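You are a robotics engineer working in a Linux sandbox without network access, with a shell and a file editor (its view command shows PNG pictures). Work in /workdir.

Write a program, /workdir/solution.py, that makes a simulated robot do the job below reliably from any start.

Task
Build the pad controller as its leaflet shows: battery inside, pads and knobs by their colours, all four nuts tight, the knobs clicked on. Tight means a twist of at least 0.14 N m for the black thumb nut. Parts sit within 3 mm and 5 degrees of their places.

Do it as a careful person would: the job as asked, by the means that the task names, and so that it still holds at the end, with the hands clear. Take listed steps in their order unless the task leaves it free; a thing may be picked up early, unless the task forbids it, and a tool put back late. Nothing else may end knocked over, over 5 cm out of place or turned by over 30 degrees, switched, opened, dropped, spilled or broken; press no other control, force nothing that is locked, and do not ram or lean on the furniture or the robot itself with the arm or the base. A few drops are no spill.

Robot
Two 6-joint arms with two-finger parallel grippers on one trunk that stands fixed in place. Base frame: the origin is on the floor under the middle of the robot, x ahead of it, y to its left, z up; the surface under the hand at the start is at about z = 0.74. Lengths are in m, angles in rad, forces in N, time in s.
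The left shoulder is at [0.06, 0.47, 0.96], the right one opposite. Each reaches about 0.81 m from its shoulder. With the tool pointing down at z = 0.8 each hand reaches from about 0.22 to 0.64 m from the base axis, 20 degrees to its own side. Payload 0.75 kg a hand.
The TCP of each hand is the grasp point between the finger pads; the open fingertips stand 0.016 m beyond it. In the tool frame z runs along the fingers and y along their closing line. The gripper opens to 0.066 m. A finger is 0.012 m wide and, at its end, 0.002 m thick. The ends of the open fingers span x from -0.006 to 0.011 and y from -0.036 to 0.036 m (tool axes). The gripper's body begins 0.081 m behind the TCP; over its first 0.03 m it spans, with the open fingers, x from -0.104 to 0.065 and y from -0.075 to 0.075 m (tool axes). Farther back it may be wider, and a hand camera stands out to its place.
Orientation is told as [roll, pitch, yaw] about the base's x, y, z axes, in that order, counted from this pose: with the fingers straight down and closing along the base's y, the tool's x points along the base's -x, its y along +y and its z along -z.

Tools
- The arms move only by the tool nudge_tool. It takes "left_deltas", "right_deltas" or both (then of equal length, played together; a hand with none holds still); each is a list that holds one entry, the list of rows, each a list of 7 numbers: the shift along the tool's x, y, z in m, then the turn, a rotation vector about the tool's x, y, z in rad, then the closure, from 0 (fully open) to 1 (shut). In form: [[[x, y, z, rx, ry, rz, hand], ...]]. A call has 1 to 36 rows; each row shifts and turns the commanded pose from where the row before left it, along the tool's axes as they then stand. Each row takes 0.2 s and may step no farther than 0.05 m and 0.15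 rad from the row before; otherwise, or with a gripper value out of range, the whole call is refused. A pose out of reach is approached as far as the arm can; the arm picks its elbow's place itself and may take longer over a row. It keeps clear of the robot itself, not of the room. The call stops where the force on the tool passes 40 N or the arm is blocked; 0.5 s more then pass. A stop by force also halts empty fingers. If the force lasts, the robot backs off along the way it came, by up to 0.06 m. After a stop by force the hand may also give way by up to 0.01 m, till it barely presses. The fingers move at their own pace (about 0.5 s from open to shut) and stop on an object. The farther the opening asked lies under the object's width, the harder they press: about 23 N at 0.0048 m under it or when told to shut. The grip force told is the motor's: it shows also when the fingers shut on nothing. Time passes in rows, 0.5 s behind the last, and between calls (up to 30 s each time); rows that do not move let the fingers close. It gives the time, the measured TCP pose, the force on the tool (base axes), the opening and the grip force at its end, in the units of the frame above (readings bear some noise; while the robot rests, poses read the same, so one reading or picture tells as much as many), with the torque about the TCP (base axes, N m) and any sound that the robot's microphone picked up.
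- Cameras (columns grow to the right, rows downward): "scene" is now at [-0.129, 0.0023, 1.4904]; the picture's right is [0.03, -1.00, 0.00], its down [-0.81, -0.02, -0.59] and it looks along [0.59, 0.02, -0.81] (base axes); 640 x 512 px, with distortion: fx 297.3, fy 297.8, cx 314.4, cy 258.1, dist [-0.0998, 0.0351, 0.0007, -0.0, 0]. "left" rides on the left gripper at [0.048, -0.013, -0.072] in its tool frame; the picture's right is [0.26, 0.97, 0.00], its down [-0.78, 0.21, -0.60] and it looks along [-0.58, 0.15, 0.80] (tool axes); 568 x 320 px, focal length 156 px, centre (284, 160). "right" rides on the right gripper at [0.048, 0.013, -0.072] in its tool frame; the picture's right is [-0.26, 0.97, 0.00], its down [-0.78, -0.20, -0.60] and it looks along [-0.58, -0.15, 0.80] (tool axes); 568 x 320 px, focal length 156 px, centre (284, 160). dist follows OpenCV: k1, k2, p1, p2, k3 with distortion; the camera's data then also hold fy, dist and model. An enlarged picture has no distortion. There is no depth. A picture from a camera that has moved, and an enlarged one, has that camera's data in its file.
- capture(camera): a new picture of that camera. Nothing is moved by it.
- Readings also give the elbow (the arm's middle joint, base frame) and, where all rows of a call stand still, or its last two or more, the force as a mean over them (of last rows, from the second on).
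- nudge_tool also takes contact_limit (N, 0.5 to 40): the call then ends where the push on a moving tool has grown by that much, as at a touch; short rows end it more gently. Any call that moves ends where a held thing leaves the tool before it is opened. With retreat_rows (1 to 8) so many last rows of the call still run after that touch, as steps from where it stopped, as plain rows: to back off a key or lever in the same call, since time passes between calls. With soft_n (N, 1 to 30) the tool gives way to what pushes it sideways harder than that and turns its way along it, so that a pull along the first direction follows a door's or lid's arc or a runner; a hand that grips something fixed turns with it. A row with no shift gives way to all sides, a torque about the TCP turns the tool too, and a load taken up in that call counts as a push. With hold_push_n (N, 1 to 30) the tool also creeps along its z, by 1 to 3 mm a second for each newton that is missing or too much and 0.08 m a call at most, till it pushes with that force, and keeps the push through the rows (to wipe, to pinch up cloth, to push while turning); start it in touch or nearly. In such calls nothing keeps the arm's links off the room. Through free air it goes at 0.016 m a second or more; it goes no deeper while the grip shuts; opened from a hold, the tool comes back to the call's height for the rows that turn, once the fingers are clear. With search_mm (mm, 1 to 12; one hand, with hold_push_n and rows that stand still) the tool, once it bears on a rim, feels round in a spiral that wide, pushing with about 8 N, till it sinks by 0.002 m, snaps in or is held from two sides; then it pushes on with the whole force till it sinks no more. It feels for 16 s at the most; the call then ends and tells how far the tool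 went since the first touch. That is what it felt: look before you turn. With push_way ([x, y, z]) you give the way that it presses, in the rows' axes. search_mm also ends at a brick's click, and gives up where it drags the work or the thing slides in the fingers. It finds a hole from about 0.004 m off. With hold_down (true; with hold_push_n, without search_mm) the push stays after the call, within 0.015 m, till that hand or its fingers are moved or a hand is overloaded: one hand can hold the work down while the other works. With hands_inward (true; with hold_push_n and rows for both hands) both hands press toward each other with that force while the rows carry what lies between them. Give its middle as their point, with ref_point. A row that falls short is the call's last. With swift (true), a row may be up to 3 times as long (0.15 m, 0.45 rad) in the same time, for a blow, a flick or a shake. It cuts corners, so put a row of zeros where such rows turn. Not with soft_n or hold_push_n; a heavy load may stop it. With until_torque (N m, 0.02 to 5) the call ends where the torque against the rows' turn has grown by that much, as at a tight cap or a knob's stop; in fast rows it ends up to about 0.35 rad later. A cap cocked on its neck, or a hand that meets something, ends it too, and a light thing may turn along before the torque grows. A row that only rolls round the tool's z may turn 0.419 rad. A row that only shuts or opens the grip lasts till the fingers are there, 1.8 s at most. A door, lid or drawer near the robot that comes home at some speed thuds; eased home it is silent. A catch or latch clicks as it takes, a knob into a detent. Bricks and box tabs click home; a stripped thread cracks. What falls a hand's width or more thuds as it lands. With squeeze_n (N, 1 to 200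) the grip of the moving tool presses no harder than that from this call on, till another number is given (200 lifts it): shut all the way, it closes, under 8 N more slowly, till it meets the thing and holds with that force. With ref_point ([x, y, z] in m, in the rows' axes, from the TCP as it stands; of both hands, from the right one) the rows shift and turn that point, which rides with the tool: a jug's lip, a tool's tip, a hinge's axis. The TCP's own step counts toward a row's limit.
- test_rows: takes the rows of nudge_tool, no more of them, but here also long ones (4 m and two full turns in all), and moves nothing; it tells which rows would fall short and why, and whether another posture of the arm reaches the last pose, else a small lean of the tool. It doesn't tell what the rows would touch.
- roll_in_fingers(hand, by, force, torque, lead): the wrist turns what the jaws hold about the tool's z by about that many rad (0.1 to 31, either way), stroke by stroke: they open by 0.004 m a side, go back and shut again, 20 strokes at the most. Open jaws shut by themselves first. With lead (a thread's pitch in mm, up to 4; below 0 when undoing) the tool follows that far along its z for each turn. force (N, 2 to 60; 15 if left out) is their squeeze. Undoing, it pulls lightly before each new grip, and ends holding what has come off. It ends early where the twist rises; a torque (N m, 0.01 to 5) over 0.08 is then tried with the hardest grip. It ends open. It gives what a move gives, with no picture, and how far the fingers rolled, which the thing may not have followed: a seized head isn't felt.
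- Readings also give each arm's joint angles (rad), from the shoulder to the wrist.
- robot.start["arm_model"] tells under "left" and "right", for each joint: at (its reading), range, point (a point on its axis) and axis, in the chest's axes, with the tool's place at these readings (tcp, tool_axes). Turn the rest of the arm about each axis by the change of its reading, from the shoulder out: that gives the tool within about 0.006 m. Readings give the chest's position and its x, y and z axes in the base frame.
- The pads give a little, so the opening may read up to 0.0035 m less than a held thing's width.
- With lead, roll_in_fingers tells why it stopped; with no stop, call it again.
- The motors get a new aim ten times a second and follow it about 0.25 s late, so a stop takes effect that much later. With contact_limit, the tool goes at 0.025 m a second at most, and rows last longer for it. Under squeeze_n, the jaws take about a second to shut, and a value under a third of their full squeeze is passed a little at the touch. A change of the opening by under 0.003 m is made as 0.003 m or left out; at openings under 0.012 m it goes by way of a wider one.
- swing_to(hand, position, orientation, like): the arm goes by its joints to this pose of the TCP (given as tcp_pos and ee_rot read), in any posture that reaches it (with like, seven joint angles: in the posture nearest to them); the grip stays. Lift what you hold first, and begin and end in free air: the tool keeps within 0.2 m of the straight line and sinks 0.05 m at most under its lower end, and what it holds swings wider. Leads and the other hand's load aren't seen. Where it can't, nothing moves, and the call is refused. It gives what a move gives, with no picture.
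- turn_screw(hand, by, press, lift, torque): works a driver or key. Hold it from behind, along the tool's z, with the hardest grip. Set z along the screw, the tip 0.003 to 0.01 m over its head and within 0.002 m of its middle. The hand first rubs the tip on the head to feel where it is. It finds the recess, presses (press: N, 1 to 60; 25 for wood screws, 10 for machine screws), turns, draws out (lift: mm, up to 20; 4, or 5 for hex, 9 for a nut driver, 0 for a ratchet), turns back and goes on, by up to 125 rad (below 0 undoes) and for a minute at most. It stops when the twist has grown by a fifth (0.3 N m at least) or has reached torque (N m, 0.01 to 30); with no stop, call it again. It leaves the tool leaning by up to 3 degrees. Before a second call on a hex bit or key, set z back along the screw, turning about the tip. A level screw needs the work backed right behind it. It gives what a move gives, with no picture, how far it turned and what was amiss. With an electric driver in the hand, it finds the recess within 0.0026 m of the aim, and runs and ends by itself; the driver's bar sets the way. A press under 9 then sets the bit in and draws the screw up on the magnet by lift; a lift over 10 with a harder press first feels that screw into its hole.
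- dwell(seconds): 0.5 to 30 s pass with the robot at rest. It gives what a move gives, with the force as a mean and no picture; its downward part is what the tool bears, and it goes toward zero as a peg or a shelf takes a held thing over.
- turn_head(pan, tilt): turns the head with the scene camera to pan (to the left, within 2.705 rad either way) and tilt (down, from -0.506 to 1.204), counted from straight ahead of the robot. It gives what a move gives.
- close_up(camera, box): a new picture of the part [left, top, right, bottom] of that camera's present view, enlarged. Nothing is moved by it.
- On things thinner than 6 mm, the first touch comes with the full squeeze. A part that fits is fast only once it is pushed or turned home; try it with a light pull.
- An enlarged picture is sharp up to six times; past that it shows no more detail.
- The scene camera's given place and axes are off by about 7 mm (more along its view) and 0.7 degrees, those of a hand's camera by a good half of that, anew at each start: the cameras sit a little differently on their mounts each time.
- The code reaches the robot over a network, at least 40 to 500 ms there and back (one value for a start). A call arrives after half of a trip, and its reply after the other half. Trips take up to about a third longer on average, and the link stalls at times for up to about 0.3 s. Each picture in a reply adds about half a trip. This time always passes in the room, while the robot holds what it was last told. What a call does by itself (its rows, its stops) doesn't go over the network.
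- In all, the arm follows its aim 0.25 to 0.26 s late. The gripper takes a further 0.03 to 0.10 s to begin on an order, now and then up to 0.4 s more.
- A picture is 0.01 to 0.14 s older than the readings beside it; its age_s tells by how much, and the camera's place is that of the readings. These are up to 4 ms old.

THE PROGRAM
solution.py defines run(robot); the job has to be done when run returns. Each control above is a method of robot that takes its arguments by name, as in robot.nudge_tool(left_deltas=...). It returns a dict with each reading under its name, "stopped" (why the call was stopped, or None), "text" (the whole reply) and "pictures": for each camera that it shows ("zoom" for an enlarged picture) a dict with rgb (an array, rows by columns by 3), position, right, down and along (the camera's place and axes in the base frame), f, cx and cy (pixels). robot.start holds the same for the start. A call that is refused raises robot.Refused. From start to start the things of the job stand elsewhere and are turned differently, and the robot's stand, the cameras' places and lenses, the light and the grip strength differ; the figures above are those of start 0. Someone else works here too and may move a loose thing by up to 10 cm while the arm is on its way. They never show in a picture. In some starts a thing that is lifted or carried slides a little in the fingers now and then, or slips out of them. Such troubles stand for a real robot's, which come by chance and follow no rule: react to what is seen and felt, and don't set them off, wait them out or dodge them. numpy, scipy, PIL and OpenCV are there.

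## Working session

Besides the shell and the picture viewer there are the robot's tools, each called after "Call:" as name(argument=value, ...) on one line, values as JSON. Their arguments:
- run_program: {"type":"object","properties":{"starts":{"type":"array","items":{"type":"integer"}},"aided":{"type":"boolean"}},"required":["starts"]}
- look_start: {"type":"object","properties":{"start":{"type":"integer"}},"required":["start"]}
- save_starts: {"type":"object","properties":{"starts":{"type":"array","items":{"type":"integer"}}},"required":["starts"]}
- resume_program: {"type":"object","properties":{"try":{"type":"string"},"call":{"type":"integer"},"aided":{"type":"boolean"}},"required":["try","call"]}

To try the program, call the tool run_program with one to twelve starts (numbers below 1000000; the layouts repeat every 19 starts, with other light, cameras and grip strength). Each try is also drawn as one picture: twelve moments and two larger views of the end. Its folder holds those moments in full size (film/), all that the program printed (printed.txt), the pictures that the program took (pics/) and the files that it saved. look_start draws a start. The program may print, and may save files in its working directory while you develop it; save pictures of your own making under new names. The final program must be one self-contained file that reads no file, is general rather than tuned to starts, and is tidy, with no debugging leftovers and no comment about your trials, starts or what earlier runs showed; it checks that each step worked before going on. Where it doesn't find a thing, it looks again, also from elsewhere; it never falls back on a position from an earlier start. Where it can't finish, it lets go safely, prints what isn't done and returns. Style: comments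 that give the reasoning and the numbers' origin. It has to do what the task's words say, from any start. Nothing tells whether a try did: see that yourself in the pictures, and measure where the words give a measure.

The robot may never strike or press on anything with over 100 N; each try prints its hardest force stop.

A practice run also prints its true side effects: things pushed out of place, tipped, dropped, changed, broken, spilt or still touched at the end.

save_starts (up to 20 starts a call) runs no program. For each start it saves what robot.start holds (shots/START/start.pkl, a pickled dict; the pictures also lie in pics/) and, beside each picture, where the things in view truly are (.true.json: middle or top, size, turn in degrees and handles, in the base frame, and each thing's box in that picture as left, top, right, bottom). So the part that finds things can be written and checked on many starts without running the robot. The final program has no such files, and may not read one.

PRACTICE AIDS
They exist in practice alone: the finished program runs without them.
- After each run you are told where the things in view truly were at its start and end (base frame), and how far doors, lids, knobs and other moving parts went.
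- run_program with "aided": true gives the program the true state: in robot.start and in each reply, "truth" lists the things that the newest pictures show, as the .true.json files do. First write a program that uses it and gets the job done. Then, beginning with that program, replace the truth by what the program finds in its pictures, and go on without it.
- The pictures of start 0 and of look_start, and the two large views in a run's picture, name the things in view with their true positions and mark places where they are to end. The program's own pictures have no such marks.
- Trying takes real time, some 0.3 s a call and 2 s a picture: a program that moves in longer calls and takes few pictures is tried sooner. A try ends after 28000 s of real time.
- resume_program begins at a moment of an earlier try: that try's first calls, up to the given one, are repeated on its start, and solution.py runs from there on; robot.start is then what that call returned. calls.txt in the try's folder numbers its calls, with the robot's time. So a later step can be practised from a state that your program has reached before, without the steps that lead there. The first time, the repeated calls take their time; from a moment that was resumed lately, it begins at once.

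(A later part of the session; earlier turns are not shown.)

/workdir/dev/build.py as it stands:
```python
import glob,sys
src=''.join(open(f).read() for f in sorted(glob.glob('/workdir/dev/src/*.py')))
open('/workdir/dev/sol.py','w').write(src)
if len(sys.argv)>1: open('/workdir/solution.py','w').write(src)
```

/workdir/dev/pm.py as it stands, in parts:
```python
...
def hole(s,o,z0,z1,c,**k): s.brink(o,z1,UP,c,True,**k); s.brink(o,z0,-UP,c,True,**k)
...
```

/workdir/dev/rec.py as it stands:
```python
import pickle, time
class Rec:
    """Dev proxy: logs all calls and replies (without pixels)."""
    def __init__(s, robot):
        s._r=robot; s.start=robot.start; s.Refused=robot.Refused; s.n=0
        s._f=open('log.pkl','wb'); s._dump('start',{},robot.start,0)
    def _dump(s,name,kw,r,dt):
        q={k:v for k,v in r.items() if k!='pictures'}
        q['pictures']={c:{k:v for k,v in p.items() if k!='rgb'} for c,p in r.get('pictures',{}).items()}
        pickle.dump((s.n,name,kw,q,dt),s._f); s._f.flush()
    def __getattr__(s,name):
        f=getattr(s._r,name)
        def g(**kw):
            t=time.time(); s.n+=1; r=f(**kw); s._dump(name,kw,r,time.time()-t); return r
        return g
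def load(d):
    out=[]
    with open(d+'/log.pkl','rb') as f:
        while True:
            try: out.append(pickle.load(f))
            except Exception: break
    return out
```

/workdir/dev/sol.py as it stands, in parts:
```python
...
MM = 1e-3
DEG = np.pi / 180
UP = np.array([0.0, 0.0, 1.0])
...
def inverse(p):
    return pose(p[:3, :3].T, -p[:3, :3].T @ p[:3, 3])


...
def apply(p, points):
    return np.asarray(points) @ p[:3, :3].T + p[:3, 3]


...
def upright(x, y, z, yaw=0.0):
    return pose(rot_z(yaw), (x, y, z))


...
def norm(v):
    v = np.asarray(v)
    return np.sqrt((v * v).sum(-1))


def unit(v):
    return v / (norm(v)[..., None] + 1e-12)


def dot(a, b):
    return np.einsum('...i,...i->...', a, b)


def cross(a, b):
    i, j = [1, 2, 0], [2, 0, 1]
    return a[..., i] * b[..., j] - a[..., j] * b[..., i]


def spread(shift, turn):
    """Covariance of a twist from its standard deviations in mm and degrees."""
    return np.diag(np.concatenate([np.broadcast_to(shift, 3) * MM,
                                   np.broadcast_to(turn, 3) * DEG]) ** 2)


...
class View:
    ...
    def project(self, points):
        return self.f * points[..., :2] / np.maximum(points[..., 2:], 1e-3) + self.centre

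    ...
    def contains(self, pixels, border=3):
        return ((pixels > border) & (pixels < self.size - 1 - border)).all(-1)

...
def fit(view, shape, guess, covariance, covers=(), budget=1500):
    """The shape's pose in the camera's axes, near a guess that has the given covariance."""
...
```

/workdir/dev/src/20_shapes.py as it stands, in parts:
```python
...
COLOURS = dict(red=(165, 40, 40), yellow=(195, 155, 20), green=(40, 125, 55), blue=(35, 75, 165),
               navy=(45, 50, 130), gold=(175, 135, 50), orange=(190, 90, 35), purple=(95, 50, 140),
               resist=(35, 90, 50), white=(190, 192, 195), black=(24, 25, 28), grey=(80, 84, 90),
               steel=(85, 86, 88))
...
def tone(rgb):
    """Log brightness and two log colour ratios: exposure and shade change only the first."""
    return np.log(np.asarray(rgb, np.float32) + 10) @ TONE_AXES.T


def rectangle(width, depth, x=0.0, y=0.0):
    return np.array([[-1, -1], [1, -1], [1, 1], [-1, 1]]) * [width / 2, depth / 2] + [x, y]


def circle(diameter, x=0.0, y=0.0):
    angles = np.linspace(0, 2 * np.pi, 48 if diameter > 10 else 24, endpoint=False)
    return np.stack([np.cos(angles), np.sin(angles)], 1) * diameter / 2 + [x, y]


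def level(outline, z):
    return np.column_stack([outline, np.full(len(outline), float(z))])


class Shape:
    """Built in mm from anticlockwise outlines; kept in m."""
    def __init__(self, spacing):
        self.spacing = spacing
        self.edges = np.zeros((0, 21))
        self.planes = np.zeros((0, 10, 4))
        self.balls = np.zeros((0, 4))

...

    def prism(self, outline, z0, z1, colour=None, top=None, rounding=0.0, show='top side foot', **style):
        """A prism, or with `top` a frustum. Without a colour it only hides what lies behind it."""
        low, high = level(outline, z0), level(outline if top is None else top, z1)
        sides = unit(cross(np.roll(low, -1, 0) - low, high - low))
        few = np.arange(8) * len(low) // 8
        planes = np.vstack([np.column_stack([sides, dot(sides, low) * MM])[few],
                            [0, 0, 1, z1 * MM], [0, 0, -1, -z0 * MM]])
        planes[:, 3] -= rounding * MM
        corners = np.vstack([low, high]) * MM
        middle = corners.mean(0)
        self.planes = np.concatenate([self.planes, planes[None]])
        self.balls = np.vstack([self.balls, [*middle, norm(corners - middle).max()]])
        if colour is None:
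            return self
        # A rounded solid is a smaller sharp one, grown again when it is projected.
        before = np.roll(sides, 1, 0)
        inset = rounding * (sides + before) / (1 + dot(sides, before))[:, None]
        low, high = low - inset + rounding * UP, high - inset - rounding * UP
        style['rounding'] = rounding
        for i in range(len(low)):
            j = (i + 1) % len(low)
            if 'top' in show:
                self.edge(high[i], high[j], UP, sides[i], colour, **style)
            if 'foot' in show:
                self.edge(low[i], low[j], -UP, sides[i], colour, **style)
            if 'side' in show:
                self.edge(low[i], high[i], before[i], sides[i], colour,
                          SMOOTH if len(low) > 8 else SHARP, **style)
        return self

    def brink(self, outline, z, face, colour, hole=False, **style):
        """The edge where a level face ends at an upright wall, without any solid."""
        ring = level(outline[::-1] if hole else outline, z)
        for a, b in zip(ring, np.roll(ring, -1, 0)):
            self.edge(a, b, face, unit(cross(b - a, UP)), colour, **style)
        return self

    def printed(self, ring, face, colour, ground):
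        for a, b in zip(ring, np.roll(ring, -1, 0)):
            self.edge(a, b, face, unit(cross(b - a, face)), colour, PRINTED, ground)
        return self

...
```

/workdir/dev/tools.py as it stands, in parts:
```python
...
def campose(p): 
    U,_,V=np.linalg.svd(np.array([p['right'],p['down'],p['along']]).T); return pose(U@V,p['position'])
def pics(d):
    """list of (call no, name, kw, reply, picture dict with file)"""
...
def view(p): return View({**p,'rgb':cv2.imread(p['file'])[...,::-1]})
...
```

View /tmp/a.png

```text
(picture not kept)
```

```bash
cd /workdir; python - <<'E'
p='dev/src/20_shapes.py'; s=open(p).read()
s=s.replace("""                            [0, 0, 1, z1 * MM], [0, 0, -1, -z0 * MM]])
""","""                            [0, 0, 1, z1 * MM], [0, 0, -1, -z0 * MM]])
        planes[:, 3] -= rounding * MM
""")
open(p,'w').write(s)
E
python dev/build.py; python /tmp/m1.py
```

```text
{'knh': (17.27, 0.18), 'knt': (14.34, 0.09), 'kns': (9.52, 0.19), 'knr': (1.08, 0.22)}
{'nutf': (3.92, 0.11), 'nutr': (0.5, 0.17), 'nuthole': (6.64, 0.11), 'nutfd': (12.62, 0.18)}
{'batg': (-13.0, 2.0), 'bat0': (-22.2, 0.16), 'batr': (2.0, 2.0), 'bath': (17.16, 0.1)}
pad 35
{'padh': (14.11, 0.09), 'padr': (0.16, 0.11), 'pad': (25.25, 0.05)}
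battery 6
{'batg': (-13.0, 2.0), 'bat0': (-21.15, 0.06), 'batr': (2.0, 2.0)}
nut 22
{'nutf': (4.58, 0.07), 'nut': (20.83, 0.04), 'nuthole': (6.08, 0.06)}
knob 4
{'knt': (14.04, 0.12), 'kn': (14.71, 0.12), 'knr': (0.79, 0.2)}
```

View /tmp/a.png

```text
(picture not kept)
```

```bash
cd /workdir; cat > dev/src/30_parts.py <<'E'


# ---------------------------------------------------------------------------------------------
# The kit. Sizes (mm) were measured on enlarged pictures. Each part's origin is the middle of its
# underside; seen from the case's orange stripe, x runs to the right and y to the back.
# ---------------------------------------------------------------------------------------------

STUDS = [(-86, -58), (86, 58), (86, -58), (-86, 58)]  # crosswise, the order to tighten them in
SWITCHES = [(x, y) for y in (2, -42) for x in (-54, -18, 18, 54)]
SHAFTS = [(x, 45) for x in (-58, -29, 0, 29, 58)]
# The leaflet's view from above, in the order of the two lists before.
PAD_COLOURS = ['red', 'yellow', 'green', 'blue', 'blue', 'red', 'yellow', 'green']
KNOB_COLOURS = ['orange', 'black', 'purple', 'black', 'orange']
FLOOR_TOP, BAY_TOP, POST_TOP, WALL_TOP, STUD_TOP = 5.7, 14.7, 26.6, 35.5, 50.4
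BOARD_THICKNESS, PLATE_THICKNESS = 1.6, 2.0


def case_shape():
    shape = Shape(2.5)
    shape.prism(rectangle(200, 144), 2, WALL_TOP, 'black', rounding=0.5, crease=0.8, solid=False)
    shape.brink(rectangle(194.4, 138.4), WALL_TOP, UP, 'black', hole=True, beyond='black', crease=1)
    for side in (-1, 1):
        shape.prism(rectangle(200, 2.8, 0, side * 70.6), 2, WALL_TOP)
        shape.prism(rectangle(2.8, 144, side * 98.6, 0), 2, WALL_TOP)
    shape.prism(rectangle(196, 140), 2, FLOOR_TOP)
    stripe = rectangle(120, 5.9, 0, 18.45)
    shape.printed(np.insert(stripe, 1, -72.1, 1), np.array([0, -1.0, 0]), 'orange', 'black')
    shape.spacing = 1.2
    shape.printed(level(rectangle(11.8, 24.2, -17.1), FLOOR_TOP), UP, 'gold', 'black')
    for side in (-1, 1):
        for outline in (rectangle(3, 34.4, side * 26.75), rectangle(13.25, 3, side * 18.6, 15.7),
                        rectangle(13.25, 3, side * 18.6, -15.7)):
            shape.prism(outline, FLOOR_TOP, BAY_TOP, 'grey', show='top', beyond='black', crease=1)
    for x, y in STUDS:
        shape.prism(circle(13.8, x, y), 2, POST_TOP, 'black', show='top', beyond='black')
        shape.prism(circle(5.6, x, y), WALL_TOP, STUD_TOP - 1.5, 'white', show='side top', crease=0)
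        shape.prism(circle(5.6, x, y), STUD_TOP - 1.5, STUD_TOP, 'white', circle(3.6, x, y), show='top', crease=0)
    return shape


def board_shape():
    top = BOARD_THICKNESS
    shape = Shape(2.5).prism(rectangle(190, 134), 0, top, 'resist', crease=0.2)
    for x, y in STUDS:
        shape.hole(circle(7, x, y), 0, top, 'resist')
    for x, y in SWITCHES:
        body = rectangle(17.4, 17.4, x, y)
        shape.printed(level(rectangle(29.8, 29.8, x, y), top), UP, 'white', 'resist')
        shape.prism(body, top, top + 2.5, 'white', beyond='gold', crease=0)
        shape.prism(body, top + 2.5, top + 5.8, 'white', rectangle(13.2, 13.2, x, y), show='top',
                    beyond='gold', crease=0.3)
    for x, y in SHAFTS:
        shape.prism(rectangle(12.3, 12.3, x, y), top, top + 6, 'steel', show='top', beyond='resist')
        shape.prism(circle(5.6, x, y), top + 6, top + 18.1, 'steel', show='side top', crease=0)
        shape.prism(circle(5.6, x, y), top + 18.1, top + 19.6, 'steel', circle(3.6, x, y), show='top', crease=0)
    return shape


def plate_shape():
    top = PLATE_THICKNESS
    shape = Shape(2.5).prism(rectangle(200, 144), 0, top, 'white', solid=False)
    for outline in ([circle(7.1, *at) for at in STUDS] + [circle(8.05, *at) for at in SHAFTS]
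                    + [rectangle(29, 29, *at) for at in SWITCHES]):
        shape.hole(outline, 0, top, 'white')
    for depth, y in ((55.5, 44.25), (15, -20), (15.5, -64.25)):
        shape.prism(rectangle(200, depth, 0, y), 0, top)
    for width, x in ((31.5, -84.25), (7, -36), (7, 0), (7, 36), (31.5, 84.25)):
        shape.prism(rectangle(width, 73, x, -20), 0, top)
    return shape


def battery_shape():
    shape = Shape(1.2).prism(rectangle(37, 26, 5.5), 0, 17, 'navy', rounding=2, crease=0.1)
    return shape.prism(rectangle(8.5, 26, -17.25), 0, 17, 'gold', rounding=2, crease=0.1)


def pad_shape(colour):
    return Shape(1).prism(rectangle(26, 26), 0, 14.7, colour, rounding=1.2, crease=0.2)


def nut_shape():
    shape = Shape(1).prism(circle(21), 4, 15, 'black', rounding=0.5, crease=0.8)
    shape.prism(circle(12.6), 0, 4, 'black', show='side foot')
    for z, face, turn in ((15, UP, 1), (0, -UP, -1)):
        shape.printed(level(circle(6.5)[::turn], z), face, 'black', 'grey')
    return shape


def knob_shape(colour):
    crease = 0.8 if colour == 'black' else 0.2
    shape = Shape(1).prism(circle(15), 0, 9.5, colour, rounding=0.6, crease=0.1)
    return shape.prism(circle(14.3), 8.5, 17, colour, rounding=1, show='top side', crease=crease)


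class Kind:
    """`turns` is how many turns about its own z leave a part as it was (12 stands for round)."""

    def __init__(self, name, colour, shape, size, turns=1):
        self.name, self.colour, self.shape, self.turns = name, colour, shape, turns
        self.size = np.array(size) * MM
        self.middle = self.size * UP / 2
        self.corners = np.vstack([level(rectangle(*self.size[:2]), z) for z in (0, self.size[2])])
        self.variants = np.array([upright(0, 0, 0, 2 * np.pi * k / turns) for k in range(turns)])
        self.large = size[0] > 100
        self.round = turns == 12

    def __str__(self):
        return f'{self.colour} {self.name}' if self.name in ('pad', 'knob') else self.name


CASE = Kind('case', 'black', case_shape(), (200, 144, STUD_TOP))
BOARD = Kind('board', 'green', board_shape(), (190, 134, 21))
PLATE = Kind('plate', 'white', plate_shape(), (200, 144, PLATE_THICKNESS))
BATTERY = Kind('battery', 'navy', battery_shape(), (48, 26, 17))
NUT = Kind('nut', 'black', nut_shape(), (21, 21, 15), 12)
PADS = {colour: Kind('pad', colour, pad_shape(colour), (26, 26, 14.7), 4) for colour in set(PAD_COLOURS)}
KNOBS = {colour: Kind('knob', colour, knob_shape(colour), (15, 15, 17), 12) for colour in set(KNOB_COLOURS)}
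E
python - <<'E'
p='dev/src/20_shapes.py'; s=open(p).read()
old=s[s.index("    def prism("):s.index("        if colour is None:")]
new='''    def prism(self, outline, z0, z1, colour=None, top=None, rounding=0.0, show='top side foot',
              solid=True, **style):
        """A prism, or with `top` a frustum. Without a colour it only hides what lies behind it."""
        low, high = level(outline, z0), level(outline if top is None else top, z1)
        sides = unit(cross(np.roll(low, -1, 0) - low, high - low))
        if solid:
            few = np.arange(8) * len(low) // 8
            planes = np.vstack([np.column_stack([sides, dot(sides, low) * MM])[few],
                                [0, 0, 1, z1 * MM], [0, 0, -1, -z0 * MM]])
            planes[:, 3] -= rounding * MM
            corners = np.vstack([low, high]) * MM
            middle = corners.mean(0)
            self.solids.append(corners)
            self.planes = np.concatenate([self.planes, planes[None]])
            self.balls = np.vstack([self.balls, [*middle, norm(corners - middle).max()]])
'''
s=s.replace(old,new).replace("        self.planes = np.zeros((0, 10, 4))\n","        self.solids = []\n        self.planes = np.zeros((0, 10, 4))\n")
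s=s.replace("    def printed(",'''    def hole(self, outline, z0, z1, colour):
        return self.brink(outline, z1, UP, colour, hole=True).brink(outline, z0, -UP, colour, hole=True)

    def printed(''')
open(p,'w').write(s)
E
python dev/build.py; cat > /tmp/c1.py <<'E'
import sys; sys.path.insert(0,'dev')
import time; t=time.time()
from tools import *
print('import',time.time()-t)
S={}
for s in (19,20,21,22,23,24,26,30,32,34):
    P=pics(f'runs/006_start{s}'); T=P[0][3]['truth']
    if s==19:
        for p in P[:4]+P[9:10]: print(p[2],{k:np.round(v,3) for k,v in p[4].items() if k in('f','cx','cy','along')})
    b=np.median(tone(view(P[2][4]).rgb[250:400]).reshape(-1,3),0); S.setdefault('bench',[]).append(b)
    for p in P[1:4]:
        v=view(p[4]); C=campose(p[4]); tn=tone(cv2.GaussianBlur(v.rgb,(0,0),2.5))
        for t in T:
            w=t['name'].split(); col=[c for c in w if c in COLOURS]
            k={'pad':lambda:PADS[col[0]],'knob':lambda:KNOBS[col[0]],'nut':lambda:NUT,'battery':lambda:BATTERY}.get(w[-1])
            if not k: continue
            k=k(); g=inverse(C)@upright(*t['centre'][:2],0.74,t['yaw']*DEG)
            if not v.contains(v.project(g[:3,3]),40): continue
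            f=fit(v,k.shape,g,spread([10,10,.01],[.01,.01,1]),budget=3000)
            if f.support>.7:
                u=v.project(apply(f.at,k.middle)).round().astype(int); S.setdefault(str(k),[]).append(np.r_[tn[u[1],u[0]]-[b[0],0,0],f.support])
for k,a in S.items():
    a=np.array(a); h=np.degrees(np.arctan2(a[:,2],a[:,1])); c=norm(a[:,1:3])
    print(k,len(a),'b',np.percentile(a[:,0],[0,50,100]),'hue',np.percentile(h%360,[0,50,100]).round(),'c',np.percentile(c,[0,50,100]),np.percentile(a[:,-1],[0,50]))
print({k:(int(np.degrees(np.arctan2(*tone(c)[[2,1]]))%360),round(float(norm(tone(c)[1:])),2)) for k,c in COLOURS.items()})
E
python /tmp/c1.py
```

```text
import 0.37331557273864746
{'camera': 'scene'} {'along': array([ 0.6, -0. , -0.8]), 'f': np.float64(261.1), 'cx': np.float64(314.4), 'cy': np.float64(258.1)}
{'camera': 'scene', 'box': [95, 182, 255, 310]} {'along': array([ 0.6, -0. , -0.8]), 'f': np.float64(959.8), 'cx': np.float64(859.6), 'cy': np.float64(304.2)}
{'camera': 'scene', 'box': [235, 182, 395, 310]} {'along': array([ 0.6, -0. , -0.8]), 'f': np.float64(1025.9), 'cx': np.float64(317.3), 'cy': np.float64(304.8)}
{'camera': 'scene', 'box': [375, 182, 535, 310]} {'along': array([ 0.6, -0. , -0.8]), 'f': np.float64(958.9), 'cx': np.float64(-224.0), 'cy': np.float64(304.0)}
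{'camera': 'left', 'box': [94, 0, 474, 214]} {'along': array([ 0.53, -0.33, -0.78]), 'f': np.float64(232.9), 'cx': np.float64(284.0), 'cy': np.float64(239.2)}
bench 10 b [4.25 4.49 4.74] hue [202. 237. 360.] c [0.01 0.06 0.14] [-0.13 -0.05]
green pad 19 b [-0.18 -0.09  0.09] hue [161. 170. 179.] c [0.26 0.61 0.68] [0.7  0.98]
red pad 18 b [-0.2  -0.06  0.04] hue [29. 33. 37.] c [0.79 0.83 0.96] [0.82 0.98]
battery 10 b [-0.24 -0.13 -0.06] hue [257. 259. 262.] c [0.55 0.62 0.71] [0.79 0.85]
yellow pad 16 b [0.1  0.22 0.3 ] hue [82. 84. 85.] c [1.   1.11 1.29] [0.87 0.99]
blue pad 18 b [-0.11  0.02  0.08] hue [241. 243. 246.] c [0.74 0.81 0.9 ] [0.88 0.97]
nut 39 b [-1.21 -0.89 -0.19] hue [237. 252. 286.] c [0.04 0.1  0.17] [0.87 0.97]
orange knob 3 b [-0.    0.03  0.04] hue [62. 62. 62.] c [0.93 0.95 1.06] [0.94 0.98]
black knob 1 b [-0.8 -0.8 -0.8] hue [237. 237. 237.] c [0.07 0.07 0.07] [0.95 0.95]
purple knob 1 b [0.1 0.1 0.1] hue [303. 303. 303.] c [0.52 0.52 0.52] [0.9 0.9]
{'red': (29, 1.02), 'yellow': (84, 1.49), 'green': (164, 0.73), 'blue': (242, 0.96), 'navy': (265, 0.73), 'gold': (78, 0.84), 'orange': (62, 1.06), 'purple': (307, 0.65), 'resist': (170, 0.57), 'white': (246, 0.02), 'black': (255, 0.08), 'grey': (245, 0.07), 'steel': (250, 0.02)}
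```

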